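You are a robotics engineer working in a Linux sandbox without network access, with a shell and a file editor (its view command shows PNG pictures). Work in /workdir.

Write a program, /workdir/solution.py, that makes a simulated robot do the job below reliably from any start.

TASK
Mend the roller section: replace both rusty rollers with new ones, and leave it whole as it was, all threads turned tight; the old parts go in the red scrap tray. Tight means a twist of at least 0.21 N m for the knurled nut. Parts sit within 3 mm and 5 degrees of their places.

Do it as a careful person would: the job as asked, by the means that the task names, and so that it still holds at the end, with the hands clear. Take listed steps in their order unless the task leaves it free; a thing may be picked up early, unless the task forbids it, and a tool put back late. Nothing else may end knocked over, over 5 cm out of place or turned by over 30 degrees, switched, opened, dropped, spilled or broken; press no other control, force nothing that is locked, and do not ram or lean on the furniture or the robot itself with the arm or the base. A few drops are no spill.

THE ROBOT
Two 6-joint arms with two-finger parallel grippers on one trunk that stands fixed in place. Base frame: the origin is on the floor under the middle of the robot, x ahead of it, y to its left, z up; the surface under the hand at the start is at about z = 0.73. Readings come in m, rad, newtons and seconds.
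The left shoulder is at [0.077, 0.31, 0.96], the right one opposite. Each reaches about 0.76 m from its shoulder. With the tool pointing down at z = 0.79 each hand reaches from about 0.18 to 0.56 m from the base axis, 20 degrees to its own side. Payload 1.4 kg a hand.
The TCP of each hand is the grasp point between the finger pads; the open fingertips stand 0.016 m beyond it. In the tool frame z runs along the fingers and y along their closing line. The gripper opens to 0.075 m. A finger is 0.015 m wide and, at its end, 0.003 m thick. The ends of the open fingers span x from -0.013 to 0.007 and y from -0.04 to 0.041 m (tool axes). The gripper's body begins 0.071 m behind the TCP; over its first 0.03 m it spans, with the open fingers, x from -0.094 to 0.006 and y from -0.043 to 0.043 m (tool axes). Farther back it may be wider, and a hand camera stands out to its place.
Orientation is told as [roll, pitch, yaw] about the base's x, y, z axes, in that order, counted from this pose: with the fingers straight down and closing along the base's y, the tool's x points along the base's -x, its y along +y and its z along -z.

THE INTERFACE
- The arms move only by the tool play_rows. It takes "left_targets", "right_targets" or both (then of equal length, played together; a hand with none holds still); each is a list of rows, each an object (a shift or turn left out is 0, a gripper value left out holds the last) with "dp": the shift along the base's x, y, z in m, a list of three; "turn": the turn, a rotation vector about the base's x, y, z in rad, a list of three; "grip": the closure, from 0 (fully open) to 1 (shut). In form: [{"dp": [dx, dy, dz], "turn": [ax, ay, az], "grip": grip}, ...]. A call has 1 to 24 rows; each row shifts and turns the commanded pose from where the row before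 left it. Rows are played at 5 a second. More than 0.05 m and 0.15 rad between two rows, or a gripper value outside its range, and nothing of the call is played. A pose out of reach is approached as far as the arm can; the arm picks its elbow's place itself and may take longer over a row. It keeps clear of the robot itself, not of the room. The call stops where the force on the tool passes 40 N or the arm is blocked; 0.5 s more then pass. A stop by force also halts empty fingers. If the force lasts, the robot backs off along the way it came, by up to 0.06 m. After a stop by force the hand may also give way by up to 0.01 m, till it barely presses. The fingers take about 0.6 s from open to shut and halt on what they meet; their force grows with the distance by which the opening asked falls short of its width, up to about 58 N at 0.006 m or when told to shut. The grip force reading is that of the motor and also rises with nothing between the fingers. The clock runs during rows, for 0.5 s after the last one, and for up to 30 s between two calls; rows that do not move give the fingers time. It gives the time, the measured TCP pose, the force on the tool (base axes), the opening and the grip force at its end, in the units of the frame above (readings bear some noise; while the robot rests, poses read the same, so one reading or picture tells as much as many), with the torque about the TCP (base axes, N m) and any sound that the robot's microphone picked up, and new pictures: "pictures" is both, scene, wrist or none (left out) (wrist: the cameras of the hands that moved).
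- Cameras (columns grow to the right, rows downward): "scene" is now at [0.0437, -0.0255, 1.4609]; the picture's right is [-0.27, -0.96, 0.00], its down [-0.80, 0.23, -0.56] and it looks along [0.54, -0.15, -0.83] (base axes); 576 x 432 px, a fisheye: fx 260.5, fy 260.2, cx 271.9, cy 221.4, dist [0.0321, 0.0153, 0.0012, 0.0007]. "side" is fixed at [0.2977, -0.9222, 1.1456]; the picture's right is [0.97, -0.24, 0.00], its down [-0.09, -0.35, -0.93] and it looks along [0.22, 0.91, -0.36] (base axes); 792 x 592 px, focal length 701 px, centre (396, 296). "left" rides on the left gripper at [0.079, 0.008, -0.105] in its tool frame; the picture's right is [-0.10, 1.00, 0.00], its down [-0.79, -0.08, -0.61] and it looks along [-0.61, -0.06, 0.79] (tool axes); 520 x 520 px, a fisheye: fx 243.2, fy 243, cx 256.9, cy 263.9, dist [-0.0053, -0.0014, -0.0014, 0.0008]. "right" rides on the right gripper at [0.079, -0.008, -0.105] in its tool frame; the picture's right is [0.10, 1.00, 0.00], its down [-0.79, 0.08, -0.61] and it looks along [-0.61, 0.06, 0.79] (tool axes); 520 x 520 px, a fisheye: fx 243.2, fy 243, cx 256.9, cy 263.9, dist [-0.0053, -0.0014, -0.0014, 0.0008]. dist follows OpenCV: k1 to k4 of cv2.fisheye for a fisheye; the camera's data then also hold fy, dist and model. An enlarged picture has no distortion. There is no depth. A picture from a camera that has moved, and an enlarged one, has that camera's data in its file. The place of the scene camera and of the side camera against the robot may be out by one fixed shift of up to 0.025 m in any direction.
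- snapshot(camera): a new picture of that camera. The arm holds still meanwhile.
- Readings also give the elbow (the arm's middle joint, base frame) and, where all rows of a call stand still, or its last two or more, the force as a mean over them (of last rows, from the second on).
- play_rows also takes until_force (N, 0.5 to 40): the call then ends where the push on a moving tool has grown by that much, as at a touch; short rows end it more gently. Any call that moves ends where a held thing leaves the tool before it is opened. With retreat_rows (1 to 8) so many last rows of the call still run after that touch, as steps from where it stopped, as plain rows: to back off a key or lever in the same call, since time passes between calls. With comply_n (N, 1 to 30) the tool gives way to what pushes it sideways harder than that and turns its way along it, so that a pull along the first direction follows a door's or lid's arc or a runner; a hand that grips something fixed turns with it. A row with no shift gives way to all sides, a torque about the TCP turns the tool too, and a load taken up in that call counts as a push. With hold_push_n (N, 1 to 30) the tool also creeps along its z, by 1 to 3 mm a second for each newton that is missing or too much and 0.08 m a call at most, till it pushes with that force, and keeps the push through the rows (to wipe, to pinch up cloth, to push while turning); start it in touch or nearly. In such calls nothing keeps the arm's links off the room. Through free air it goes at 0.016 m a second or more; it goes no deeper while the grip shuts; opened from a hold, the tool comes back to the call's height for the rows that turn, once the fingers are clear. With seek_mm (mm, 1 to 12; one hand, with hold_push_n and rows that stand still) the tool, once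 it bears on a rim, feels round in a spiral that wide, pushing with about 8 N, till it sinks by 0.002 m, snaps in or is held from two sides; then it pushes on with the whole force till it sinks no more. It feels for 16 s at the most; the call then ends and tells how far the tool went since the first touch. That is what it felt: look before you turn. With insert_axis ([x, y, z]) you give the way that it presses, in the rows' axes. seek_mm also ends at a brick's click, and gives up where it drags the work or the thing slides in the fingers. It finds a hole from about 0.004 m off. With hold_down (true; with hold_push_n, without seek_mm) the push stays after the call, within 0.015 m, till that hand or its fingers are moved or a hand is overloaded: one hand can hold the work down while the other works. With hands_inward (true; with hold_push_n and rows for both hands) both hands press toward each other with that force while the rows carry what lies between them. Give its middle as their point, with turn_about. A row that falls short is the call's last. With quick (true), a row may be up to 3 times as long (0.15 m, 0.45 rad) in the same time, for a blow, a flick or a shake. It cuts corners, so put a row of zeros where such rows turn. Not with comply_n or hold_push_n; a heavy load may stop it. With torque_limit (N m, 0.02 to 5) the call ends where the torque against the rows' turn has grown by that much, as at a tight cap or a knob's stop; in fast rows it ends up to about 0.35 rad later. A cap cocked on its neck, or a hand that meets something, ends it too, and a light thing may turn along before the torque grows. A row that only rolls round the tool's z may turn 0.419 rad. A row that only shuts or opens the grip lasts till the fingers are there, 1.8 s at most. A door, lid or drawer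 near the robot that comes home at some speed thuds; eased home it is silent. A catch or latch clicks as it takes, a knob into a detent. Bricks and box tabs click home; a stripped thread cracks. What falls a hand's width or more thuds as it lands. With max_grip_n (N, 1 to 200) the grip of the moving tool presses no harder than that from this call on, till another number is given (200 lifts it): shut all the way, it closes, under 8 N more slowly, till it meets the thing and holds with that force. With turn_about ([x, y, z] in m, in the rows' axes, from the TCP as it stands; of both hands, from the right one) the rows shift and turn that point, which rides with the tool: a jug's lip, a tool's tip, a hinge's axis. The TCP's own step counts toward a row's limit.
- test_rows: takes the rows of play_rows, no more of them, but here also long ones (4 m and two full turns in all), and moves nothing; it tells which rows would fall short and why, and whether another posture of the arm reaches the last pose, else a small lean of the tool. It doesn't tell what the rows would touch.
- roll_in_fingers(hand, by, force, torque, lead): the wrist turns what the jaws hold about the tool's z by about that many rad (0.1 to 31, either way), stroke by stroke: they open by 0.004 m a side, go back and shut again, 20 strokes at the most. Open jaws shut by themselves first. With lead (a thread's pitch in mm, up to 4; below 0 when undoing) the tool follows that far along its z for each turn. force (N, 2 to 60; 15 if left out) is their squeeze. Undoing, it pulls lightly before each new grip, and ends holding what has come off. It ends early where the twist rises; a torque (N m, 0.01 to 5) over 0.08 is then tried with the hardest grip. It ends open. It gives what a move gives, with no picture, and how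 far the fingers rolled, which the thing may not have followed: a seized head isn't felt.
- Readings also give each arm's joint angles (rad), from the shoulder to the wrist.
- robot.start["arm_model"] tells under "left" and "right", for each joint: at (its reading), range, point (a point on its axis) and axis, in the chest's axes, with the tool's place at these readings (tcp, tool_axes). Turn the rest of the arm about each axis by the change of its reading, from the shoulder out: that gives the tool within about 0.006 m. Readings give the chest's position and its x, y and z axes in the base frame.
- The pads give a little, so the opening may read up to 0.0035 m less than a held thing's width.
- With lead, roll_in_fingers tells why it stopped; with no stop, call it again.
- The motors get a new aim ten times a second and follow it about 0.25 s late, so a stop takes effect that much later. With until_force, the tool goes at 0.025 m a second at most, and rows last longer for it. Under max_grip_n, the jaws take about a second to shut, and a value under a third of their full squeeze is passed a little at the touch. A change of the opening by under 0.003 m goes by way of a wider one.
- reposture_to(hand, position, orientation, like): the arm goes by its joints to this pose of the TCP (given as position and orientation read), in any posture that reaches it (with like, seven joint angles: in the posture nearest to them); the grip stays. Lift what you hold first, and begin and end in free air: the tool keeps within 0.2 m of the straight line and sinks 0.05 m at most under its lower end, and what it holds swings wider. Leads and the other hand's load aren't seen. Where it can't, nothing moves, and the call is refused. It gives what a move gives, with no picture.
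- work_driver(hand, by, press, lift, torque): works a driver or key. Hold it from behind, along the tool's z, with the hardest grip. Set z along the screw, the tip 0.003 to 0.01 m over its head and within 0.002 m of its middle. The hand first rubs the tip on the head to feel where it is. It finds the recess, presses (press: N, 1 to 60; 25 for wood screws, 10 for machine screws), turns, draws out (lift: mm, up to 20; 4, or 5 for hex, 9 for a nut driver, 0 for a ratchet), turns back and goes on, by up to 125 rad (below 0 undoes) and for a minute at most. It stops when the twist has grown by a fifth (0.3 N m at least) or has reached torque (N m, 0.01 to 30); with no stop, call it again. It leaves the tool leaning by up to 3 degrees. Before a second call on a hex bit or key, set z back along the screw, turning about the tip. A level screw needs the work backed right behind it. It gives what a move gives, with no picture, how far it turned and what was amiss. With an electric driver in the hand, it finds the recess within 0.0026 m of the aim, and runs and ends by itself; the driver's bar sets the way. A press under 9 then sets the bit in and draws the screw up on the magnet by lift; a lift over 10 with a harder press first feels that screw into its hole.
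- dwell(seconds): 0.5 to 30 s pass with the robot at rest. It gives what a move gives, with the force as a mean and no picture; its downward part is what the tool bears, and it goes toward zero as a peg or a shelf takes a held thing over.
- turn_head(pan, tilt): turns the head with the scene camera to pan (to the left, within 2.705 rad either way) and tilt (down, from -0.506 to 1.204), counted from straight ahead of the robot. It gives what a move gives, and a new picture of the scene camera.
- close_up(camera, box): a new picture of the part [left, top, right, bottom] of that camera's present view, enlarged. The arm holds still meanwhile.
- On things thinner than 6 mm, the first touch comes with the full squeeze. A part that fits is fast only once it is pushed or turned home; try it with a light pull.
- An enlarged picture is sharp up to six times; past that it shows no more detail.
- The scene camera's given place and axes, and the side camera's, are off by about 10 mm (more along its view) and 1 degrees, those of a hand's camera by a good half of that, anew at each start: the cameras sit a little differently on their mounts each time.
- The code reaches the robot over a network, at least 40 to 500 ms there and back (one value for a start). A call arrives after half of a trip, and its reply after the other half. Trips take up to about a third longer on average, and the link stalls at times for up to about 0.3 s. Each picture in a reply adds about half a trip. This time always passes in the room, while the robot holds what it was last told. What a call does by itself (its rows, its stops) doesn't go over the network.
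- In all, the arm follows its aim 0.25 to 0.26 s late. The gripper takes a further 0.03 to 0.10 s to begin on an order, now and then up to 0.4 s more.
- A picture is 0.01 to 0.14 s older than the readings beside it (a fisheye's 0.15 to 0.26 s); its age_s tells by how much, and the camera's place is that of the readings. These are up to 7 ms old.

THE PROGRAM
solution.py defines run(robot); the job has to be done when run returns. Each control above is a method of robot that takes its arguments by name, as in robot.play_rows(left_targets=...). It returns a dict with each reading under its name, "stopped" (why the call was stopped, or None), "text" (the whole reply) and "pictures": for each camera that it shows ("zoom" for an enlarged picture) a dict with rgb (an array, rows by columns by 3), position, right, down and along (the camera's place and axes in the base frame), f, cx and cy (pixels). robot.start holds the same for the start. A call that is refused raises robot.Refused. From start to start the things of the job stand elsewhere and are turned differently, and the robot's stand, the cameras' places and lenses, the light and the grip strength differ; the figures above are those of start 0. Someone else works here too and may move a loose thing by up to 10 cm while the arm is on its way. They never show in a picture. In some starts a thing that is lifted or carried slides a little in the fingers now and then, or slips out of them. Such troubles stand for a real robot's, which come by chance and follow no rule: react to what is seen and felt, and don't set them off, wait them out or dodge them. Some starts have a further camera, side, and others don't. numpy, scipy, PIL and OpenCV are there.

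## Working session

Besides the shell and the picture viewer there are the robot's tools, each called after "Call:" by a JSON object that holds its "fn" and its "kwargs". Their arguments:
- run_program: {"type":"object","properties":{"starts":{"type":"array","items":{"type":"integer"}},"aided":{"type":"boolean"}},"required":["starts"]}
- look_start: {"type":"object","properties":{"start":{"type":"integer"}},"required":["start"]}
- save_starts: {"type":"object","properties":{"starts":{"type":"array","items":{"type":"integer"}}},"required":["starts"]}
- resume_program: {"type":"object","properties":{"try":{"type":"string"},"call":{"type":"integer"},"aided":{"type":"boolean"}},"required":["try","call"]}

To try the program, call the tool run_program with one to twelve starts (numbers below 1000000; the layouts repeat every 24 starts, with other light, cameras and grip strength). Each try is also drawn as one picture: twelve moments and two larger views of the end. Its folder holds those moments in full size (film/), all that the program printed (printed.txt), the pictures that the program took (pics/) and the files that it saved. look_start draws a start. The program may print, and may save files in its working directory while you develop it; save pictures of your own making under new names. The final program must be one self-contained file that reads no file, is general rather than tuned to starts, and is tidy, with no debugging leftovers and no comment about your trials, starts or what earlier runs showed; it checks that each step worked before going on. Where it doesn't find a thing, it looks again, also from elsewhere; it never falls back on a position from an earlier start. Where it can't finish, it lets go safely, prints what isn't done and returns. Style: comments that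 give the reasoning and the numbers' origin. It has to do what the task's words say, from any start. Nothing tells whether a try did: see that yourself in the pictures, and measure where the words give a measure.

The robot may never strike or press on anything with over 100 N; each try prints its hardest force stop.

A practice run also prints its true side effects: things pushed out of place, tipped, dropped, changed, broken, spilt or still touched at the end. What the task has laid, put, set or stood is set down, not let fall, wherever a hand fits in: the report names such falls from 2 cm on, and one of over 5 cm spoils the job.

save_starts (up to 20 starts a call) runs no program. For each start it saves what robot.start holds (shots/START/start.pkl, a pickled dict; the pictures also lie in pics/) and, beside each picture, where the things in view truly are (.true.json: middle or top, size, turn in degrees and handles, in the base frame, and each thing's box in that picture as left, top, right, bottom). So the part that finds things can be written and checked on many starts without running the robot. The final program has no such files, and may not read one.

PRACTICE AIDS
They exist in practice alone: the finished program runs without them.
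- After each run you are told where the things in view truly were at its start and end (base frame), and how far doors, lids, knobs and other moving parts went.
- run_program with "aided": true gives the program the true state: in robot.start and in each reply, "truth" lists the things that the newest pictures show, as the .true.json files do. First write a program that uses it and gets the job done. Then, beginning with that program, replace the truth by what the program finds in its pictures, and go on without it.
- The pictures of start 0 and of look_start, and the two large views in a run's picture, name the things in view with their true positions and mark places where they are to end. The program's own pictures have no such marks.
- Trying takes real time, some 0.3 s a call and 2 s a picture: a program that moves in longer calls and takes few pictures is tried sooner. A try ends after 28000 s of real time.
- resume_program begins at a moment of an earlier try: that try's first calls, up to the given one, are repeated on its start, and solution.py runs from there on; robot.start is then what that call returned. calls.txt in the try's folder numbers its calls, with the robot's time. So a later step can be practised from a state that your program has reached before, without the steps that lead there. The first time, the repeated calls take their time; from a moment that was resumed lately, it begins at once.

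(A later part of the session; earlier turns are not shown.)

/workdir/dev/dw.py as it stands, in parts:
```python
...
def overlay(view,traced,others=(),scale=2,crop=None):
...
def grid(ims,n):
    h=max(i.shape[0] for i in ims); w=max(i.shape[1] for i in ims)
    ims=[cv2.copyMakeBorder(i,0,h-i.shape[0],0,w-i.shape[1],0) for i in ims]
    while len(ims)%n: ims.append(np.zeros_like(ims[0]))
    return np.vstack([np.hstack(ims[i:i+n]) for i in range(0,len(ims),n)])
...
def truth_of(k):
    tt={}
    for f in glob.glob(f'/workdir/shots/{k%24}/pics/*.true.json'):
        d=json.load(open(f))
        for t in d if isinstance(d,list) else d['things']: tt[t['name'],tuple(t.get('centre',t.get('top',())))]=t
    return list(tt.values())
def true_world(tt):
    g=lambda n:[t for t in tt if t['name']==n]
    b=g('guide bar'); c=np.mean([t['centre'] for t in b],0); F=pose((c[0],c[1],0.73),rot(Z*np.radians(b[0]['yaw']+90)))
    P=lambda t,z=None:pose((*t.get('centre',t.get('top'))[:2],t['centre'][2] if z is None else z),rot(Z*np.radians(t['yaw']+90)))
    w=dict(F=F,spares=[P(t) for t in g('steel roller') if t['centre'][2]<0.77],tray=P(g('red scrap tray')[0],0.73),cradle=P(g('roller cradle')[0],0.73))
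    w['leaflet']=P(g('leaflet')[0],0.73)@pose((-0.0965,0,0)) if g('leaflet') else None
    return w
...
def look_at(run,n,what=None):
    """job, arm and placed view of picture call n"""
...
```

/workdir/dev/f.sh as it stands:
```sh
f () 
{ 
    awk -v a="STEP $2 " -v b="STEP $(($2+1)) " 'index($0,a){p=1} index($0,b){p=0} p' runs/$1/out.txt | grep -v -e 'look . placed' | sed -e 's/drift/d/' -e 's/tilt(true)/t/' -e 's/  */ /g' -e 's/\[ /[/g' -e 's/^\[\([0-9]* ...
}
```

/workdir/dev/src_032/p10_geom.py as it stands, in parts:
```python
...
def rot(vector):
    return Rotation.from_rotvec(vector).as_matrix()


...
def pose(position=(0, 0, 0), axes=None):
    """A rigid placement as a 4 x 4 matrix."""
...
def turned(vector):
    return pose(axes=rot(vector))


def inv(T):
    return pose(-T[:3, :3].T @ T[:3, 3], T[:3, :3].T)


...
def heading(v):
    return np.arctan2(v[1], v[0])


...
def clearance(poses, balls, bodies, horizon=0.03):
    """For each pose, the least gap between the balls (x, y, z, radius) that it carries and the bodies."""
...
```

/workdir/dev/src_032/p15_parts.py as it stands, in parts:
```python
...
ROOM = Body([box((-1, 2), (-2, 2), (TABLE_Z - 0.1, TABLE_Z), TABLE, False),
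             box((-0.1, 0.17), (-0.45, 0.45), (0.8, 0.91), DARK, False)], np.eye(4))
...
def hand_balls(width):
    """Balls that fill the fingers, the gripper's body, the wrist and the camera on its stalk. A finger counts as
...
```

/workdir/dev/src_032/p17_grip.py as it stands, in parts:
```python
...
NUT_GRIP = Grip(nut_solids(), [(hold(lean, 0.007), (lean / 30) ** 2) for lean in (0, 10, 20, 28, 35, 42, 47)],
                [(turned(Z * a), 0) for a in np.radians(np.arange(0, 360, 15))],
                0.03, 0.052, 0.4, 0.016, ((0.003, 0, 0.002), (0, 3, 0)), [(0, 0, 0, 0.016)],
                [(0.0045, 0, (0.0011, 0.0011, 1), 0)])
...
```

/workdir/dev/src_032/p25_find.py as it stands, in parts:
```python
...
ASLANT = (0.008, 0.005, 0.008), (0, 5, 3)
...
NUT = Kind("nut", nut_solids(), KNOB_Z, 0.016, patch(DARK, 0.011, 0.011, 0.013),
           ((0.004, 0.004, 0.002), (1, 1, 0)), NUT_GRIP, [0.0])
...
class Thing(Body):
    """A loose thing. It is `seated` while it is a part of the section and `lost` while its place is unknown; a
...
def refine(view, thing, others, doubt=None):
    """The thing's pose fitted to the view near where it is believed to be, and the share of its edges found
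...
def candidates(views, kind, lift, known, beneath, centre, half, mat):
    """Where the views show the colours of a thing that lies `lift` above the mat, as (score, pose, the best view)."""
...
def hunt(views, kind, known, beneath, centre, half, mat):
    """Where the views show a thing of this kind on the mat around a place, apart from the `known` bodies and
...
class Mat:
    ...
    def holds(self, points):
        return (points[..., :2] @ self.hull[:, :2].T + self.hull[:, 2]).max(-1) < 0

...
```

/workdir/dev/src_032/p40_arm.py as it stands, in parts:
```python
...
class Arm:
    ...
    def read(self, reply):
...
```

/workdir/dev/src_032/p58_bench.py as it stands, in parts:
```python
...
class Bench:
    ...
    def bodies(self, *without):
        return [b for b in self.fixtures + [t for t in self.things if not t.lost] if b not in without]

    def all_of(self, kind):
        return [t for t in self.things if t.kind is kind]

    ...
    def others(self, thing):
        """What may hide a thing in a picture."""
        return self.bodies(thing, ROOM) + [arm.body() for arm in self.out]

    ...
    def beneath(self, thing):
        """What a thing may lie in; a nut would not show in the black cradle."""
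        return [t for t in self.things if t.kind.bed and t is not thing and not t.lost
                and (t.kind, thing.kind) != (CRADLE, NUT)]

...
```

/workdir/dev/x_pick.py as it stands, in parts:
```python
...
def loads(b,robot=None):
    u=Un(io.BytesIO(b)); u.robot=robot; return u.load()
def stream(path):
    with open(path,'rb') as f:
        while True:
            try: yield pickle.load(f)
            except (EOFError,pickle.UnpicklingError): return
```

```bash
cd /workdir; cat > /tmp/a.py <<'E'
exec(open('/workdir/dev/dw.py').read())
job=loads(list(stream('runs/032_start250/check.pkl'))[-1]['job'])
nut=job.all_of(NUT)[1]
arm=job.arms[1]
centre=nut.home[:3,3]
T=pose(centre,rot(Z*heading(centre-arm.chain.base)))@NUT_GRIP.holds[2]
for b in job.bodies(nut):
    print(getattr(getattr(b,'kind',None),'name','fix'),(inv(job.frame.T)@b.T)[:3,3]*1e3,np.degrees(heading((inv(job.frame.T)@b.T)[:3,0])).round(),clearance(T[None],hand_balls(0.052),[b])*1e3)
E
python3 /tmp/a.py; sed -n 16,30p runs/032_start250/out.txt | cut -c1-200; cat src/p25_find.py
```

```text
fix [-587.85   38.24 -730.  ] -44.0 [30.]
fix [0. 0. 0.] -0.0 [22.]
fix [219.49 -38.28  -0.  ] 6.0 [30.]
new roller [   0. -105.   44.] -0.0 [30.]
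rusty roller [ -0. -35.  44.] -0.0 [11.15]
new roller [-0. 35. 44.] -0.0 [21.01]
rusty roller [ -0. 105.  44.] -0.0 [30.]
bar [-93.   0.  59.] 90.0 [30.]
bar [93.  0. 59.] 90.0 [4.93]
nut [-142.42  -50.33   14.2 ] -148.0 [30.]
scrap tray [ -30.51 -334.21   -0.  ] -0.0 [30.]
cradle [-29.42 318.04   0.  ] -1.0 [30.]
new roller [-156.48  103.     20.  ] -83.0 [30.]
new roller [101.89  30.65  96.37] 89.0 [-20.65]
[27 120] STEP 4 search new roller cpu 53
[27 120] STEP 5 search scrap tray cpu 53
[27 120] STEP 6 reserve cpu 53
[27 120] STEP 7 take_off nut cpu 63
[27 120]  turn[l lean0 win235]
[29 135]   look l placed 0.91 [-0.1 -0.2 -0.2  0.1 -0.   0.1]
[29 135]   locate nut 78 [-93.1   0.   82.1  -0.    0. ] moved [-0.1 -0.   0.1  0.   0.   0. ] err [-0.1 -0.3  4.1] yaw 0.0 tilt(true) 0.0
[30 144]  reach True [ 0.4  0.2 -0.5  0.   0.1  0.1]
[32 152]   stroke 0.70 w 26.9 G 52.1 Tz -0.04 F [4.2, 2.1, 0.1] at [-0.   0.5  1.2]
[34 161]   stroke 1.36 w 28.3 G 52.3 Tz 0.01 F [3.4, 2.9, 0.2] at [0.1 0.7 2.1]
[36 170]   stroke 2.01 w 28.9 G 52.0 Tz -0.08 F [3.5, 2.1, -0.1] at [0.4 0.2 2.9]
[38 179]   stroke 2.67 w 28.2 G 52.0 Tz -0.07 F [2.3, 2.6, 0.1] at [-0.5  1.3  3.3]
[40 188]   stroke 3.33 w 27.3 G 52.1 Tz 0.0 F [3.3, 1.9, 1.0] at [-0.2  1.2  5.3]
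[42 197]   stroke 3.98 w 28.4 G 52.6 Tz 0.01 F [3.3, 1.5, -0.6] at [-0.3  1.2  5.3]
[44 206]   stroke 4.64 w 28.9 G 51.6 Tz -0.02 F [2.8, 1.2, -0.8] at [-0.1  0.6  5.1]


@functools.lru_cache(6)
def colour_classes(view):
    """For each stuff, how much each pixel looks like it (0 to 1). Colours are taken against the green mat's,
    which cancels the camera's cast and exposure; the bounds are the ranges that the stuffs then cover."""
    log = np.log(view.rgb + 8)
    image = np.dstack([log[..., 0] - log[..., 1], log[..., 2] - log[..., 1], log.mean(-1)])
    # The mat is the greenest of the greenish colours that cover much of the table in front of the robot.
    zone = np.mgrid[0.15:0.8:0.008, -0.7:0.8:0.008, TABLE_Z:1].reshape(3, -1).T
    pixels = view.project(zone)
    seen = view.sample(pixels[None], image)[0][view.shows(pixels) & ((zone - view.T[:3, 3]) @ view.T[:3, 2] > 0)]
    seen = np.vstack([seen[seen[:, 2] > 4.2], (-0.23, -0.03, 4.9)])
    counts, reds, blues = np.histogram2d(*seen.T[:2], (25, 20), ((-0.54, -0.04), (-0.24, 0.16)))
    counts = cv2.blur(counts, (3, 3))
    peaks = np.argwhere((counts == cv2.dilate(counts, np.ones((5, 5)))) & (counts >= 0.2 * counts.max()))
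    i, j = min(peaks, key=sum)
    mat = seen[np.abs(seen[:, :2] - (reds[i] + 0.01, blues[j] + 0.01)).max(1) < 0.05]
    red, blue, light = np.moveaxis(image - np.median(mat, 0).astype(np.float32), -1, 0)

    def within(a, low, high):
        return np.clip(0.5 + np.minimum(a - low, high - a) / 0.05, 0, 1)

    # In strong light the top of a bar is burnt out to white.
    burnt = (view.rgb[..., :2] > np.maximum(0.97 * view.rgb[..., :2].max((0, 1)), 225)).all(-1)
    return {TABLE: within(red, -0.09, 0.09) * within(blue, -0.09, 0.08),
            YELLOW: np.maximum(within(red, 0.14, 0.47) * within(blue, -9, -0.13), np.float32(0.8) * burnt),
            RUST: within(red, 0.46, 0.8) * within(blue, -0.5, -0.06),
            BLUE: within(red, -9, 0.05) * within(blue, 0.22, 9),
            STEEL: within(red, 0.08, 0.42) * within(blue, -0.15, 0.2) * within(light + 4 * (0.1 - blue), -0.25, 9),
            DARK: within(red, 0.05, 0.34) * within(red + blue, 0.21, 0.65) * within(light, -9, -0.04),
            RED: within(red - 2 * np.clip(-blue, -0.1, 0.1), 0.72, 9) * within(blue, -0.3, 0.3)}


class TopView:
    """A square of the level z as the views show it, later views over earlier ones. Each stuff's map runs from -1
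    (not that) to 1, and is 0 where the level is out of sight, behind one of the `known` bodies, or over one
    that may look the same."""

    def __init__(self, views, z, centre, half, known=()):
        self.cell, self.z = max(0.002, half / 160), z
        steps = np.arange(-half, half, self.cell)
        self.points = np.stack(np.broadcast_arrays(centre[0] + steps, centre[1] + steps[:, None], z), -1)
        self.maps = {}
        for view in views:
            pixels = view.project(self.points)
            seen = view.shows(pixels) & ((self.points - view.T[:3, 3]) @ view.T[:3, 2] > 0.01)
            for stuff, image in colour_classes(view).items():
                self.maps[stuff] = np.where(seen, 2 * view.sample(pixels, image) - 1, self.maps.get(stuff, 0))
        eye = views[0].T[:3, 3]
        depth, shown, _ = (a.reshape(self.points.shape[:2])
                           for a in cast(eye, unit(self.points.reshape(-1, 3) - eye), known))
        for stuff, image in self.maps.items():
            hidden = (depth < np.linalg.norm(self.points - eye, axis=-1)) | (np.isin(shown, (stuff, MIRROR)) & (depth < 9))
            self.maps[stuff] = np.float32(image * (cv2.dilate(np.uint8(hidden), np.ones((3, 3))) == 0))

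    def matches(self, pattern, turns, count):
        """The best few places for a pattern of (stuff, weight, xs, ys) rectangles, as (score, pose)."""
        size = int(max(np.hypot(np.abs(xs).max(), np.abs(ys).max()) for _, _, xs, ys in pattern) / self.cell) + 2
        gx, gy = np.meshgrid(*[np.arange(-size, size + 1) * self.cell] * 2)
        scores = []
        for yaw in turns:
            x, y = gx * np.cos(yaw) + gy * np.sin(yaw), gy * np.cos(yaw) - gx * np.sin(yaw)
            kernels = {}
            for stuff, weight, xs, ys in pattern:
                inside = (x >= min(xs)) & (x <= max(xs)) & (y >= min(ys)) & (y <= max(ys))
                kernels[stuff] = kernels.get(stuff, 0) + weight * inside / max(inside.sum(), 1)
            scores.append(sum(cv2.filter2D(self.maps[stuff], -1, kernel, borderType=cv2.BORDER_CONSTANT)
                              for stuff, kernel in kernels.items()))
        score, best = np.max(scores, 0), np.argmax(scores, 0)
        found = []
        for _ in range(count):
            i = np.unravel_index(score.argmax(), score.shape)
            T = pose(self.points[i], rot(Z * turns[best[i]]))
            found.append((score[i], T))
            score[np.all(np.abs(apply(inv(T), self.points)[..., :2]) < (0.6 * size * self.cell, 0.03), -1)] = -9
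        return found


def patch(stuff, x, y, gap):
    """A rectangle of one stuff with half sizes x and y, and other stuff around it from `gap` on."""
    return [(stuff, 0.5, (-x, x), (-y, y))] + [
        part for s in (-1, 1) for part in ((stuff, -0.18, (-x, x), (s * (y + gap), s * (y + gap + 0.012))),
                                           (stuff, -0.07, (s * (x + gap), s * (x + gap + 0.02)), (-y, y)))]


HALF_TURN = np.radians(np.arange(0, 180, 4))
FRAME_PATTERN = [(RUST, 0.3, (-0.07, 0.07), (-0.125, 0.125))] + [
    part for u in (-RAIL_U, RAIL_U) for part in ((YELLOW, 0.5, (u - 0.008, u + 0.008), (-0.16, 0.16)),
                                                 (YELLOW, -0.1, (u - 0.01, u + 0.01), (0.165, 0.2)),
                                                 (YELLOW, -0.1, (u - 0.01, u + 0.01), (-0.2, -0.165)))]
LEAFLET_PATTERN = [(TABLE, -0.4, (0, 0.03), (-0.21, 0.21)), (TABLE, 0.3, (-0.025, 0), (-0.21, 0.21)),
                   (TABLE, 0.15, (0, 0.03), (0.22, 0.26)), (TABLE, 0.15, (0, 0.03), (-0.26, -0.22))]


class Kind:
    """A sort of thing: its solids, its origin's height when it lies on the table, the level and pattern by which
    a top view shows it, how far (m, degrees; in its own axes) it may be from such a match, and how it is held or
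    by how much its `bed` raises what lies in it."""

    def __init__(self, name, solids, rest, level, pattern, doubt, grip=None, turns=HALF_TURN, bed=0.0):
        self.name, self.solids, self.rest, self.level = name, solids, rest, level
        self.pattern, self.doubt, self.grip, self.turns, self.bed = pattern, doubt, grip, turns, bed


ON_STUD = (0.0006, 0.0006, 0.003), (0.5, 0.5, 0)
ON_RAIL = (0.0007, 0.0007, 0.002), (1, 1, 0.5)
ASLANT = (0.008, 0.005, 0.008), (0, 5, 3)
ROLLER_DOUBT = (0.007, 0.004, 0.005), (0, 3, 3)
NEW_ROLLER_PATTERN = patch(STEEL, 0.076, 0.015, 0.009) + [(BLUE, -0.4, (-0.06, 0.06), (-0.015, 0.015))] + [
    (BLUE, 0.2, (s * 0.072, s * 0.098), (-0.018, 0.018)) for s in (-1, 1)]
NUT = Kind("nut", nut_solids(), KNOB_Z, 0.016, patch(DARK, 0.011, 0.011, 0.013),
           ((0.004, 0.004, 0.002), (1, 1, 0)), NUT_GRIP, [0.0])
BAR = Kind("bar", bar_solids(), BAR_HEIGHT / 2, 0.014, patch(YELLOW, 0.158, 0.008, 0.012),
           ((0.007, 0.004, 0.002), (0.5, 0.5, 2)), BAR_GRIP)
OLD_ROLLER = Kind("rusty roller", roller_solids(True), 0.02, 0.024, patch(RUST, 0.078, 0.018, 0.006), ROLLER_DOUBT,
                  ROLLER_GRIP)
NEW_ROLLER = Kind("new roller", roller_solids(False), 0.02, 0.026, NEW_ROLLER_PATTERN, ROLLER_DOUBT, ROLLER_GRIP)
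TRAY = Kind("scrap tray", tray_solids(), 0, 0.025, patch(RED, 0.123, 0.078, 0.012),
            ((0.008, 0.008, 0.0005), (0.3, 0.3, 3)), bed=0.003)
CRADLE = Kind("cradle", cradle_solids(), 0, 0.014, patch(DARK, 0.07, 0.075, 0.008),
              ((0.007, 0.007, 0.002), (0.5, 0.5, 4)), bed=0.008)


class Thing(Body):
    """A loose thing. It is `seated` while it is a part of the section and `lost` while its place is unknown; a
    part's `home` is its pose in the whole section."""

    def __init__(self, kind, T, seated=False, lost=False):
        super().__init__(kind.solids, T)
        self.kind, self.seated, self.lost, self.home = kind, seated, lost, None


def showing(view, thing, others):
    """Of 400 places within a thing's bounds, the pixels at which the view should show its main stuff."""
    points = apply(thing.T, thing.low + np.random.default_rng(0).random((400, 3)) * (thing.high - thing.low))
    pixels = view.project(points)
    _, stuff, owner = cast(view.T[:3, 3], unit(points - view.T[:3, 3]), [thing, *others])
    return pixels[(owner == 0) & (stuff == thing.solids[0].stuff) & view.shows(pixels)]


def colour_share(view, thing, others):
    """The share of what the view should show of a thing that has its main colour; 0 if it shows too little."""
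    pixels = showing(view, thing, others)
    return view.sample(pixels[None], colour_classes(view)[thing.solids[0].stuff]).mean() if len(pixels) > 25 else 0.0


def refine(view, thing, others, doubt=None):
    """The thing's pose fitted to the view near where it is believed to be, and the share of its edges found
    there, which is 0 if it isn't there. The usual prior also allows for some error in the camera's place."""
    root = spread(*doubt, thing.T) if doubt else np.hstack([spread(*thing.kind.doubt, thing.T),
                                                            spread((0.003, 0.003, 0.0005), 0)[:, :3]])
    motion, share, _ = fit(view, [thing], others, thing.T[:3, 3], root)
    if thing.kind is BAR and share < 0.7 and thing.T[2, 3] < TABLE_Z + BAR_HEIGHT:
        # A bar on the mat may have been tipped over.
        tipped = Body(BAR.solids if thing.solids is BAR_ON_SIDE else BAR_ON_SIDE, thing.T)
        other = fit(view, [tipped], others, thing.T[:3, 3], root)
        if other[1] > share + 0.15:
            motion, share, _ = other
    T = motion @ thing.T
    # Gleam can spoil a thing's colour and a like background its edges, so either may make up for the other.
    return T, share if share > 0.35 and share + 0.7 * colour_share(view, thing.at(T), others) > 0.8 else 0.0


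def rest_height(kind, T, beneath):
    """The height of a loose thing at the place T, where it may lie in one of the things `beneath`."""
    beds = [b.kind.bed for b in beneath if np.all(np.abs(apply(inv(b.T), T[:3, 3])[:2]) < b.high[:2] - 0.01)]
    return TABLE_Z + kind.rest + max(beds, default=0) * (kind.grip is not None)


def can_lie(kind, T, known, beneath):
    """Whether a part could rest so: its axis passes through nothing thicker than a stud, and something is close
    under each of its halves."""
    if kind.grip is None:
        return True
    spine, balls = np.outer(np.linspace(-1, 1, 80), (kind.grip.span, 0, 0, 0)), kind.grip.balls
    sunk = (pose(-0.008 * Z) @ T)[None]
    return clearance(T[None], spine, known)[0] > -0.0045 and all(
        clearance(sunk, balls[side * balls[:, 0] >= 0], [ROOM, *known, *beneath])[0] < 0 for side in (-1, 1))


def candidates(views, kind, lift, known, beneath, centre, half, mat):
    """Where the views show the colours of a thing that lies `lift` above the mat, as (score, pose, the best view)."""
    top = TopView(views, TABLE_Z + kind.level + lift, centre, half, known)
    for score, T in top.matches(kind.pattern, kind.turns, 4):
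        seeing = [view for view in views if view.shows(view.project(T[:3, 3]), 5)]
        T[2, 3] = rest_height(kind, T, beneath) + lift
        if score < 0.2 or not seeing or not (mat.holds(T[:3, 3]) or kind is TRAY):
            continue
        if any(np.linalg.norm(body.T[:2, 3] - T[:2, 3]) < 0.02 for body in known if getattr(body, "kind", None) is kind):
            continue
        if lift and clearance(T[None], kind.grip.balls, known + beneath)[0] > 0.015:
            continue
        view = max(seeing, key=lambda v: v.f[0] * v.shows(v.project(apply(T, kind.solids[0].corners))).mean())
        # What bears a long thing also hides where its ends are.
        for slide in (0, -0.035, 0.035) if lift and kind is not NUT else (0,):
            yield score, T @ pose(slide * X), view


def hunt(views, kind, known, beneath, centre, half, mat):
    """Where the views show a thing of this kind on the mat around a place, apart from the `known` bodies and
    maybe on those `beneath`, and the share of its edges found; None unless a candidate's edges bear it out or
    its colours are beyond doubt. A part that has slipped may also lie aslant on the rails or on the rollers."""
    best = 0.92, None, 0.0
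    for lift in (0, 0.033, 0.06) if kind.grip else (0,):
        for score, T, view in candidates(views, kind, lift, known, beneath, centre, half, mat):
            fitted, share = refine(view, Thing(kind, T), known + beneath, ASLANT if lift else None)
            if share and lift:
                fitted, share = refine(view, Thing(kind, fitted), known + beneath, ASLANT)
            if share:
                # The distance is the least sure part of a fit, and nothing sinks into what it lies on.
                ray = fitted[:3, 3] - view.T[:3, 3]
                T = pose(ray * max(0, T[2, 3] - lift - fitted[2, 3]) / ray[2]) @ fitted
            if score + share > best[0] and (share > 0.6 or not lift) and can_lie(kind, T, known, beneath):
                best = score + share, T, share
        if best[2] > 0.7:
            break
    return best[1:]


class Mat:
    """The green mat that the work lies on: its outline, and how far each place on it is from unknown things."""

    def __init__(self, views, centre, half, section):
        self.views, self.centre, self.half = views, centre, half
        top = TopView(views, TABLE_Z, centre, half)
        self.cell, self.points = top.cell, top.points
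        green = cv2.morphologyEx((top.maps[TABLE] > 0).astype(np.uint8), cv2.MORPH_OPEN, np.ones((3, 3)))
        _, labels, stats, _ = cv2.connectedComponentsWithStats(green)
        # The things on the mat may cut it into pieces, so all but the crumbs count that reach to near the section;
        # what lies farther off may be the floor.
        areas = stats[:, cv2.CC_STAT_AREA]
        near = np.unique(labels[(labels > 0) & (np.linalg.norm(self.points - section, axis=-1) < 0.35)])
        pieces = near[areas[near] > 0.04 * areas[near].max()] if len(near) else [0]
        self.hull = ConvexHull(self.points[np.isin(labels, pieces)][:, :2]).equations
        self.survey([])

    def holds(self, points):
        return (points[..., :2] @ self.hull[:, :2].T + self.hull[:, 2]).max(-1) < 0

    def survey(self, known):
        """What `known` bodies hide counts as free, since they are kept clear of by their own shapes."""
        seen = TopView(self.views, TABLE_Z, self.centre, self.half, known).maps[TABLE]
        free = cv2.morphologyEx((seen >= 0).astype(np.uint8), cv2.MORPH_CLOSE, np.ones((4, 4))) * self.holds(self.points)
        self.space = cv2.distanceTransform(free.astype(np.uint8), cv2.DIST_L2, 5) * self.cell

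    def room(self, points):
        cells = np.round((points[..., :2] - self.points[0, 0, :2]) / self.cell).astype(int).clip(0, len(self.space) - 1)
        return self.space[cells[..., 1], cells[..., 0]]
```

```bash
cd /workdir; cat > /tmp/a.py <<'E'
exec(open('/workdir/dev/dw.py').read())
run='032_start250'
ims=[]
final=loads(list(stream(f'runs/{run}/check.pkl'))[-1]['job'])
tt=truth_of(250); w=true_world(tt); F=w['F']; F=F if F[:2,0]@F[:2,3]>0 else F@turned(Z*np.pi)
print([ (inv(F)@T)[:3,3]*1e3 for T in w['spares']])
for n in (14,17,24,27):
    job,arm,v=look_at(run,n)
    t=job.spares[1]
    print(n,t.lost)
    if t.lost:
        T,sh=job.hunt(t,[v],job.frame.T[:3,3],0.35)
        print('  ',None if T is None else (inv(job.frame.T)@T)[:3,3]*1e3,sh)
    ims.append(overlay(v,[final.spares[1]],job.bodies(ROOM,*job.spares),1))
cv2.imwrite('/tmp/o.png',grid(ims,2))
E
python3 /tmp/a.py
```

```text
[array([144.6 , 136.12,  20.  ]), array([-156.62,  102.18,   20.  ])]
14 TrueTraceback (most recent call last):
  File "/tmp/a.py", line 12, in <module>
    T,sh=job.hunt(t,[v],job.frame.T[:3,3],0.35)
         ~~~~~~~~^^^^^^^^^^^^^^^^^^^^^^^^^^^^^^
  File "/workdir/src/p58_bench.py", line 132, in hunt
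    T, share = hunt(views, thing.kind, known, beneath, centre, half, self.mat)
               ~~~~^^^^^^^^^^^^^^^^^^^^^^^^^^^^^^^^^^^^^^^^^^^^^^^^^^^^^^^^^^^
  File "/workdir/src/p25_find.py", line 206, in hunt
    for score, T, view in candidates(views, kind, lift, known, beneath, centre, half, mat):
                          ~~~~~~~~~~^^^^^^^^^^^^^^^^^^^^^^^^^^^^^^^^^^^^^^^^^^^^^^^^^^^^^^
  File "/workdir/src/p25_find.py", line 188, in candidates
    if score < 0.2 or not seeing or not (mat.holds(T[:3, 3]) or kind is TRAY):
                                         ^^^^^^^^^
AttributeError: 'NoneType' object has no attribute 'holds'
```

View /tmp/o.png

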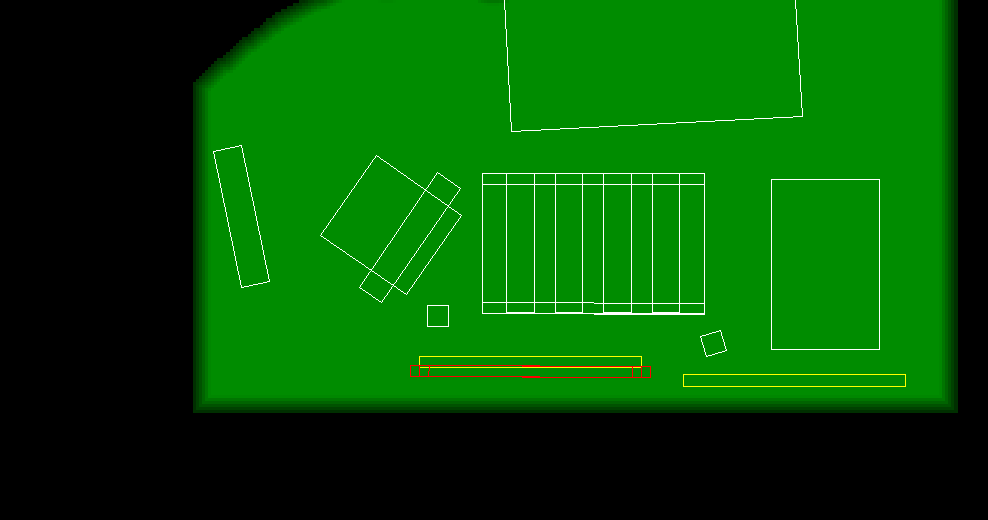

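```bash
cd /workdir; cat > /tmp/a.py <<'E'
exec(open('/workdir/dev/dw.py').read())
run='032_start250'
ims=[]; mat=loads(open(f'runs/{run}/mat.pkl','rb').read())
final=loads(list(stream(f'runs/{run}/check.pkl'))[-1]['job'])
for n in (14,17,24,27):
    job,arm,v=look_at(run,n); job.mat=mat
    t=job.spares[1]
    print(n,t.lost)
    t.lost=True
    known=[b for b in job.others(t) if b not in job.beneath(t)]
    for lift in (0,0.033,0.06):
        for score,T,view in candidates([v],t.kind,lift,known,job.beneath(t),job.frame.T[:3,3],0.35,mat):
            f,sh=refine(v,Thing(t.kind,T),known+job.beneath(t),ASLANT if lift else None)
            print('   ',lift,'%.2f'%score,(inv(job.frame.T)@T)[:3,3]*1e3,'->',(inv(job.frame.T)@f)[:3,3]*1e3,'%.2f'%sh)
    ims.append(overlay(v,[final.spares[1]],job.bodies(ROOM,*job.spares),1))
cv2.imwrite('/tmp/o.png',grid(ims,2))
E
python3 /tmp/a.py
```

```text
14 True
    0.033 0.50 [-188.17   63.59   53.  ] -> [-184.04   60.3    59.74] 0.00
    0.033 0.50 [-187.02   28.61   53.  ] -> [-189.4    39.93   59.09] 0.00
    0.033 0.50 [-189.33   98.57   53.  ] -> [-185.31   97.92   60.78] 0.00
17 True
    0 0.52 [168.23 223.83  20.  ] -> [167.88 224.13  19.46] 0.00
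    0.033 0.56 [223.01 182.92  53.  ] -> [223.42 182.7   54.69] 0.00
    0.033 0.56 [193.3  164.43  53.  ] -> [192.65 164.99  50.36] 0.00
    0.033 0.56 [252.73 201.41  53.  ] -> [253.   202.38  53.88] 0.00
24 True
    0 0.44 [151.55 102.91  20.  ] -> [151.55 102.91  20.  ] 0.00
    0 0.36 [-126.84   98.58   20.  ] -> [-133.63  101.71   22.32] 0.00
    0 0.33 [-89.03 253.87  20.  ] -> [-81.29 252.37  17.91] 0.00
    0 0.32 [ 172.26 -234.01   20.  ] -> [ 172.11 -234.12   19.96] 0.00
    0.033 0.50 [-132.98   95.39   53.  ] -> [-128.97   87.16   50.39] 0.00
    0.033 0.50 [-115.53   65.05   53.  ] -> [-117.85   67.47   54.53] 0.00
    0.033 0.50 [-150.42  125.74   53.  ] -> [-150.1   128.81   54.03] 0.00
    0.033 0.38 [-139.96   47.33   53.  ] -> [-142.45   47.33   55.26] 0.00
    0.033 0.38 [-163.43   21.36   53.  ] -> [-166.87   24.4    59.06] 0.00
    0.033 0.38 [-116.5    73.29   53.  ] -> [-109.27   87.5    61.02] 0.00
    0.033 0.34 [-17.33  19.84  53.  ] -> [-10.58  18.5   55.94] 0.63
    0.033 0.34 [-51.57  12.63  53.  ] -> [-38.04  25.3   53.56] 0.00
    0.033 0.34 [16.92 27.05 53.  ] -> [ 5.91 22.78 47.47] 0.00
    0.06 0.52 [-18.9   21.36  80.  ] -> [-9.01 14.1  64.48] 0.00
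    0.06 0.52 [-52.56  11.78  80.  ] -> [-28.12   8.3   79.34] 0.00
    0.06 0.52 [14.77 30.95 80.  ] -> [ 3.62 29.52 78.62] 0.00
    0.06 0.52 [-128.02   75.36   80.  ] -> [-131.29   77.85   79.42] 0.00
    0.06 0.52 [-112.74   43.87   80.  ] -> [-109.76   52.67   79.78] 0.00
    0.06 0.52 [-143.31  106.85   80.  ] -> [-145.58   99.21   79.47] 0.00
    0.06 0.41 [-20.21 -93.13  80.  ] -> [ -0.43 -94.75  80.47] 0.59
    0.06 0.41 [-55.21 -93.07  80.  ] -> [-26.56 -90.17  73.88] 0.00
    0.06 0.41 [ 14.79 -93.2   80.  ] -> [  0.21 -93.55  82.55] 0.51
    0.06 0.35 [96.98 30.9  80.  ] -> [102.23  31.91  95.95] 0.74
    0.06 0.35 [95.69 -4.08 80.  ] -> [101.82 -11.03  96.13] 0.00
    0.06 0.35 [98.27 65.88 80.  ] -> [102.72  65.77  89.61] 0.00
27 False
    0 0.60 [-243.39 -166.22   20.  ] -> [-241.1  -167.87   18.06] 0.00
    0 0.57 [141.04  82.64  20.  ] -> [135.96  84.26  16.71] 0.00
    0.06 0.58 [  8.82 -69.48  80.  ] -> [  4.66 -67.14  75.8 ] 0.00
    0.06 0.58 [-26.18 -69.41  80.  ] -> [-16.52 -67.91  74.97] 0.00
    0.06 0.58 [ 43.82 -69.54  80.  ] -> [ 53.5  -57.75  82.15] 0.00
    0.06 0.57 [-109.47   75.65   80.  ] -> [-114.06   76.58   86.05] 0.00
    0.06 0.57 [-105.87   40.83   80.  ] -> [-111.44   42.86   91.06] 0.00
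    0.06 0.57 [-113.06  110.46   80.  ] -> [-116.58  119.42   81.32] 0.50
```

View /tmp/o.png

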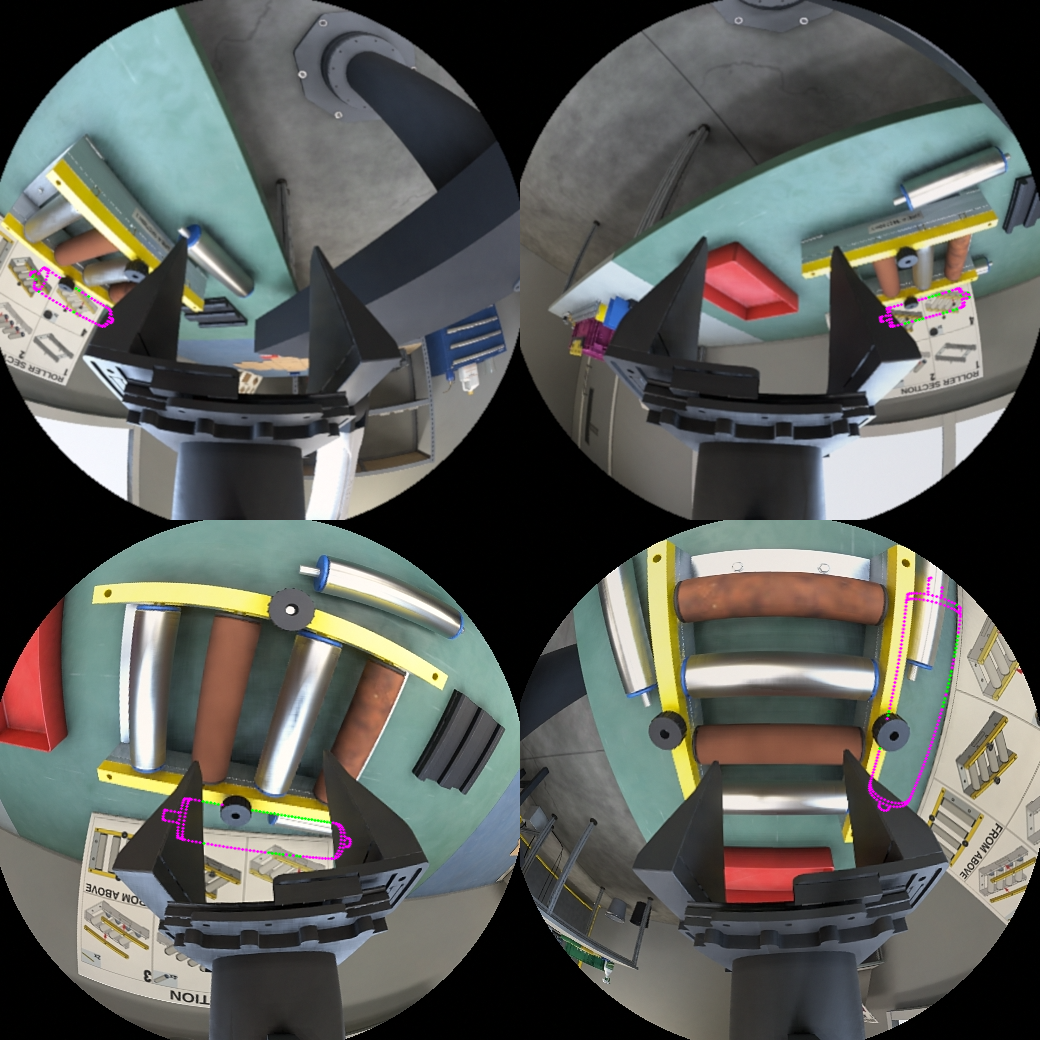

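```bash
cd /workdir; grep -l "LOST" runs/03[12]_*/out.txt | while read f; do echo $f; grep -E "LOST|SEARCH|found" $f | head -4 | cut -c1-150; done; cat dev/t_survey.py
```

```text
runs/031_start130/out.txt
[9 19]    new roller LOST err [  0.4 -35.  -44. ] yaw 0.0 tilt(true) 0.0
[25 120]  SEARCH new roller
[27 130]  found [140.8 137.2  20.  -87.8  -3.6] err [-3.8  1.1  0. ] yaw 6.2 tilt(true) 0.0
[107 353]  SEARCH bar
runs/032_start250/out.txt
[9 18]    new roller LOST err [  0.4 -35.  -44. ] yaw 0.0 tilt(true) 0.0
exec(open('/workdir/dev/dw.py').read())
class R:
    def __init__(s,k):
        L=oldlog('009_start%d'%k); s.start=pickle.load(open(f'/workdir/shots/{k}/start.pkl','rb'))
        s.pics=[dict(list(e['pics'].values())[0]) for e in L['log'] if e['pics'] and e['name'] in('turn_head','close_up')]
        for p in s.pics: p['rgb']=cv2.imdecode(p['rgb'],1)
        s.i=0
    def turn_head(s,**k): s.i=1; return {'pictures':{'scene':s.pics[0]}}
    def close_up(s,**k):
        s.i+=1
        if s.i<=4: return {'pictures':{'zoom':s.pics[s.i-1]}}
        v0=View(s.pics[0]); b=k['box']; c=v0.on_level(np.array([(b[0]+b[2])/2,(b[1]+b[3])/2]),0.76)
        return {'pictures':{'zoom':min(s.pics[1:],key=lambda p:np.linalg.norm(View(p).project(c)-288))}}
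def rel(F,T): 
    A=inv(F)@T; return np.r_[A[:3,3]*1e3,np.degrees(wrap(heading(A[:3,0]),np.pi))]
if __name__=='__main__':
  for k in [4,5,6,7,10,13,14,16,18,19,20,21]:
    j=Job(R(k)); j.out=[]; t=time.time(); j.survey(); w=true_world(truth_of(k)); F=j.frame.T
    print(k,'%.1fs'%(time.time()-t),'F',mm(between(w['F'],F))[[0,1]].round(0),rel(w['F'],F)[3].round(1),'fix',mm(between(np.eye(4),j.scene_fix))[3:5].round(1),[t.kind.name[0] for t in j.things[:4]],end=' ')
    for t in j.things[8:]:
        if t.lost: print('|',t.kind.name,'LOST',end=' '); continue
        c={TRAY:[w['tray']],CRADLE:[w['cradle']],NEW_ROLLER:w['spares']}[t.kind]
        e=min([rel(F,t.T)-rel(w['F'],x) for x in c],key=lambda e:abs(e[:3]).sum()); e[3]=wrap(e[3],180)
        print('|',t.kind.name[0],e.round(0),end=' ')
    print('lf',(rel(F,j.fixtures[2].T)-(rel(w['F'],w['leaflet']) if w['leaflet'] is not None else 0)).round(0) if len(j.fixtures)>2 else None)
```

```bash
cd /workdir; for d in runs/032_*; do echo $d; awk '/STEP 13/,/STEP 15/' $d/out.txt | grep -E "lower True|locate new" | grep -E "4[0-9]\.[0-9 ] " | sed -E 's/ +/ /g; s/moved \[[^]]*\]//; s/tilt.*//' | cut -c1-130; done
```

```text
runs/032_start240
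[244 839] lower True [ 1.7 -34.7 46.8 0.4 0.2] F [2.8, -1.8, 0.8]
[247 844] locate new roller 83 [ 0.1 -35.2 45.1 -0.4 0.1]  err [-1.9 -0.2 1.1] yaw -0.4 
[267 892] lower True [ 1.4 104.8 43.2 0.1 0.1] F [-1.9, 1.3, 1.9]
[270 896] locate new roller 83 [ -0.5 105.3 44.8 -0.3 -0. ]  err [-1.5 0.3 0.8] yaw -0.3 
runs/032_start242
[246 721] lower True [ 0.6 -35.4 42.6 0. 0.2] F [-2.8, 3.1, 3.6]
[249 725] locate new roller 87 [ 0.1 -35.3 44.6 -0.1 0.7]  err [-0.9 -0.3 0.6] yaw -0.1 
[252 734] locate new roller 65/66/3/3/4/19/9/52/66/3/1/10/6/1/11/33/10/4 [-46.5 480. 18.1 35.9 -0.7]  err [-2.5 -0. -1.9] yaw -0.1
[270 778] lower True [ 1.1 105.1 44.2 -0.1 0. ] F [2.0, -0.9, 5.6]
[273 781] locate new roller 72 [ 1.5 105.1 44.3 -0.3 -0.9]  err [0.5 0.1 0.3] yaw -0.3 
runs/032_start243
[260 771] lower True [ 3.1 -33.8 45.3 -0. 1. ] F [0.0, -0.1, 0.9]
[263 775] locate new roller 58/58/14/48/3/2/16/2/4/7/12/2/5/0/78/62/60/53/10/0/1/12/11/19/17/3/5/19 [ 2.4 -34.9 43.9 -0.2 0.7]  er
[285 836] lower True [ 2.3 104.8 43.6 0.2 0.3] F [-2.7, 1.7, 2.1]
[290 852] locate new roller 84 [ 1.3 105.3 43.6 -0.1 0.5]  err [-0.7 0.3 -0.4] yaw -0.1 
runs/032_start244
[411 1257] lower True [ 2.5 -36. 43.6 -0.3 0.3] F [-0.6, -1.5, 4.0]
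[414 1261] locate new roller 72 [ -0.9 -35.2 44.6 0.2 0. ]  err [-1.9 -0.2 0.6] yaw 0.2 
[437 1316] lower True [ 2.6 106. 44.1 0.4 -0.2] F [-1.3, 0.0, 1.5]
[440 1320] locate new roller 84 [ 0.5 106.3 44.9 -0.4 -0. ]  err [-1.5 1.3 0.9] yaw -0.4 
runs/032_start245
[265 801] lower True [ 3.1 -33.1 44.6 0. 0.7] F [0.5, -1.3, 5.6]
[268 805] locate new roller 68/61/5/7/51/34/7/68/67/14/6/13/10/4/4/8/19/4/11/8/20/9/18/17/7/10/8 [ 1.8 -34.6 43.8 -0.1 0.6]  err [
[290 868] lower True [ 0.8 104.8 41.8 0.1 0.4] F [-2.1, 1.4, 2.8]
[293 872] locate new roller 82 [ -1.1 106.4 44.8 -0.5 -0.2]  err [-2.1 1.4 0.8] yaw -0.5 
runs/032_start247
[196 568] locate new roller 82 [-47.5 225.3 18.6 -9.3 1.5]  err [ 0.5 3.3 -1.4] yaw -0.3 
[213 604] lower True [ 1.3 -34.7 42.2 -0.2 0.2] F [0.2, -0.1, 4.7]
[216 608] locate new roller 86 [ 0.4 -35.1 43.5 -0.1 0.3]  err [-0.6 -0.1 -0.5] yaw -0.1 
[236 657] lower True [ 0.5 105.3 44.1 -0.1 0.1] F [-1.2, 3.1, 4.5]
[239 660] locate new roller 87 [ -0.2 105.4 44.4 -0.5 -0.9]  err [-0.2 0.4 0.4] yaw -0.5 
runs/032_start249
[254 762] lower True [ 1.9 -35.5 44.7 0.1 0.1] F [-2.7, 1.9, 2.0]
[257 766] locate new roller 88 [ 0.3 -35.4 44.4 -0.2 0.2]  err [-0.7 -0.4 0.4] yaw -0.2 
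[286 828] lower True [ -0.2 104.8 44.3 0.2 -0. ] F [-0.1, 0.4, 0.9]
[289 832] locate new roller 55/46/13/8/9/74/79/33/50/63/10/7/18/46/46/15/30/16/7/16/33/27/43/37/37/26/28/27/33/8/15/3/7/6 [ -1.5 1
runs/032_start250
runs/032_start252
[263 829] lower True [ 2.2 -35.3 43.7 0.2 0.3] F [-0.9, -0.7, 2.6]
[266 833] locate new roller 54/43/10/10/3/30/19/41/52/9/15/8/26/23/25/3/20/1/18/3/36/39/17/14/10/40/22/12/28/22/15 [ 3.3 -35.5 43.
[268 848] locate new roller 75 [ 1.8 -35.2 43.7 -0.3 0.5]  err [-1.2 -0.2 -0.3] yaw -0.3 
[283 878] lower True [ 1.7 -35. 43.3 0. 0.3] F [-1.7, 0.7, 1.3]
[286 882] locate new roller 77 [ 1.9 -35.7 43.4 -0.1 0.5]  err [-1.1 -0.7 -0.6] yaw -0.1 
[304 924] lower True [ 2.1 105.3 43.3 -0.1 0.1] F [1.0, -0.9, 4.5]
[307 928] locate new roller 74 [ 2.2 105.4 45.1 -0.9 -1.9]  err [0.2 0.4 1.1] yaw -0.9 
runs/032_start254
[225 690] lower True [ -0.1 -35.4 43.7 -0.1 0.3] F [-1.0, 0.1, 4.2]
[228 695] locate new roller 81 [ -0.1 -35.4 43.6 -0.2 0.8]  err [-0.1 -0.4 -0.4] yaw -0.2 
[249 750] lower True [ -0.1 105.3 44.1 0. 0.2] F [1.0, 0.4, 1.7]
[252 755] locate new roller 68/59/25/7/2/71/69/33/71/70/2/2/6/50/33/12/32/33/19/24/50/72/8/20/13/17 [ 0.6 105.1 43.6 -0.2 -0.5]  e
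runs/032_start256
[275 905] lower True [ 5. -34. 45.8 0.7 0.6] F [-1.3, 0.7, 2.2]
[278 909] locate new roller 77 [ 1.6 -35.7 44.3 -0.3 0.1]  err [-1.4 -0.7 0.3] yaw -0.3 
[310 989] lower True [ -1. 105.5 42.6 0. -0.1] F [-1.3, 1.4, 0.8]
[313 993] locate new roller 71 [ -2.5 106.4 44.6 -0.4 -0.2]  err [-1.5 1.4 0.6] yaw -0.4 
runs/032_start261
[248 723] lower True [ 1. -35.1 44.5 -0.1 -0.1] F [2.0, 1.7, 1.2]
[251 727] locate new roller 87 [ 1.2 -35.2 43.8 -0.3 -0.5]  err [ 0.2 -0.1 -0.2] yaw -0.3 
[272 773] lower True [ 0.2 104.9 44.8 -0. 0.2] F [2.5, 0.7, 0.0]
[275 777] locate new roller 76 [ -1.6 105.4 42.8 -0.1 -0.2]  err [ 0.1 0.4 -1.2] yaw -0.1 
```

```bash
cd /workdir; . dev/f.sh; W=150 f 032_start243 14; W=150 f 032_start252 13
```

```text
263 STEP 14 seat new roller cpu 105
263 plan new roller[l off-47 p0 t0]
268 locate new roller 68/75/13/6 [-104.5 419.8 20. 34.4 1.8] moved [4.2 3.1 0. 1.3 -2. 0.1] err [4.5 3.8 0. ] yaw 0.4 t 0.0
268 reach False 
268 plan new roller[l off18 p15 t-0]
270 look l unplaced 0.00 [0. 0. 0. 0. 0. 0.]
270 locate new roller 74 [-102.6 419.9 18.2 34.6 1.8] moved [1.9 0.1 -1.8 0. -0.1 0.2] err [6.4 3.9 -1.8] yaw 0.6 t 0.0
271 reach True [-1.2 0.2 -0.4 0. 0.1 0. ]
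275 look l unplaced 0.00 [0. 0. 0. 0. 0. 0.]
275 grasp new roller 67/63 w 39.6 [-101.9 420.4 64.4 34.4 1.9] slid [-0. 0.9 -1. -0.1 0.3 0.1] err [5.1 3.4 -0.6] yaw 0.4 t 0.0
278 grasp new roller 62/56 w 39.6 [1.7 105.7 91.2 0.4 1. ] slid [-0.6 -0.5 -0.2 -0.1 -0.2 -0.3] err [0.7 -0.3 -1.8] yaw 0.4 t 11.0
280 dab 25 aim [0.3 0. -0. ] d [0. 0. 0.] at [1.2 0.6 -0.1] h 17.9 tilt 0.2 F [-1.3, -0.4, -1.7]
282 dab 11 aim [0.8 -0. -0. ] d [0. 0. 0.] at [3.3 0.7 0. ] h 6.3 tilt 0.4 F [-1.6, 1.3, -2.6]
285 lower True [2.3 104.8 43.6 0.2 0.3] F [-2.7, 1.7, 2.1]
288 locate new roller 49/36/4/4/4/14/13/63/53/33/6/9/48/67/63/44/9/36/40/17/61/57/37/43/13/22 [5.2 102.6 38.5 1.2 2.8] moved [3. -2.3 -5.1 -0. -2.5 1.
288 plan new roller[l off-4 p15 t-12]
290 locate new roller 84 [1.3 105.3 43.6 -0.1 0.5] moved [-3.9 2.8 5.1 0.1 2.4 -1.3] err [-0.7 0.3 -0.4] yaw -0.1 t 12.0
290 reach False 
227 STEP 13 seat new roller cpu 82
227 plan new roller[l off-4 p15 t0]
232 locate new roller 80 [103.3 219.4 17.3 19.9 2. ] moved [1.3 1.4 -2.7 1. -2.5 0. ] err [1.3 1.4 -2.7] yaw -0.1 t 0.0
234 reach True [-0.6 0.6 -1.1 0.2 0.2 0.2]
236 ! stopped in row 10 (left hand): the held thing left the tool; the commanded pose is now the measured one [('stopped in row 10 (left hand)', 'the 
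236 SETBACK stopped in row 10 (left hand): the held thing left the tool; the commanded pose is now the
241 SEARCH new roller
243 found [101.3 214.6 20. 19.7 -0.7] err [0.3 0.6 0. ] yaw -0.3 t 15.0
243 plan new roller[l off-25 p0 t0]
245 locate new roller 83 [102. 215.1 16.3 20. 1.8] moved [0.7 0.5 -3.7 0.9 -2.3 0.3] err [1. 1.1 -3.7] yaw -0.0 t 15.0
248 reach True [-0.1 0.1 -0.8 0.1 -0. -0.1]
252 grasp new roller w 39.6 [101.8 215.5 63.2 19.9 2.2] slid [-0.6 0.2 -2. -0.2 -0.4 0.1] err [0.8 1.5 -1.8] yaw -0.1 t 15.0
255 grasp new roller 56/56 w 39.6 [-0.9 -35.2 90.7 0.2 -1. ] slid [0.7 0.1 -0.9 -0. 0.7 -0.1] err [0.1 -0.2 -1.3] yaw 0.2 t 4.0
258 dab 25 aim [0.3 0. -0. ] d [0. 0. 0.] at [0.9 -0.5 0.1] h 19.5 tilt -0.1 F [0.4, -1.2, -2.1]
260 dab 11 aim [0.6 -0. -0. ] d [0. 0. 0.] at [1.6 0.2 0.3] h 6.0 tilt -0.2 F [0.1, -0.4, -3.4]
263 lower True [2.2 -35.3 43.7 0.2 0.3] F [-0.9, -0.7, 2.6]
266 locate new roller 54/43/10/10/3/30/19/41/52/9/15/8/26/23/25/3/20/1/18/3/36/39/17/14/10/40/22/12/28/22/15 [3.3 -35.5 43.5 -0.3 -0.3] moved [1.2 -0.
266 plan new roller[l off-4 p15 t-0]
268 locate new roller 75 [1.8 -35.2 43.7 -0.3 0.5] moved [-1.5 0.3 0.3 0. -0.8 -0.1] err [-1.2 -0.2 -0.3] yaw -0.3 t 2.0
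269 reach True [1. -0.5 0.6 0.1 -0.1 0.1]
273 grasp new roller 58/59 w 39.5 [1.6 -34.9 86.4 -0.1 0.8] slid [-0.5 -0.4 -0.7 -0.2 -0.5 -0.2] err [-0.4 0.1 -0.6] yaw -0.1 t 3.0
275 grasp new roller 59/58 w 39.7 [1.2 -36.7 89.4 -0.1 0.4] slid [-0.1 -0. 0. 0. -0.2 0. ] err [-0.8 -0.7 -0.6] yaw -0.1 t 10.0
277 dab 25 aim [0.3 0. -0. ] d [0. 0. 0.] at [0.8 -0.8 -0.1] h 19.0 tilt 0.1 F [-1.1, -0.1, -1.9]
280 dab 11 aim [0.6 -0. -0. ] d [0. 0. 0.] at [1.2 0.2 0. ] h 3.9 tilt 0.1 F [-0.2, 0.1, -1.3]
283 lower True [1.7 -35. 43.3 0. 0.3] F [-1.7, 0.7, 1.3]
286 locate new roller 77 [1.9 -35.7 43.4 -0.1 0.5] moved [0.3 -0.7 0.1 0. -0.2 -0.1] err [-1.1 -0.7 -0.6] yaw -0.1 t 10.0
```

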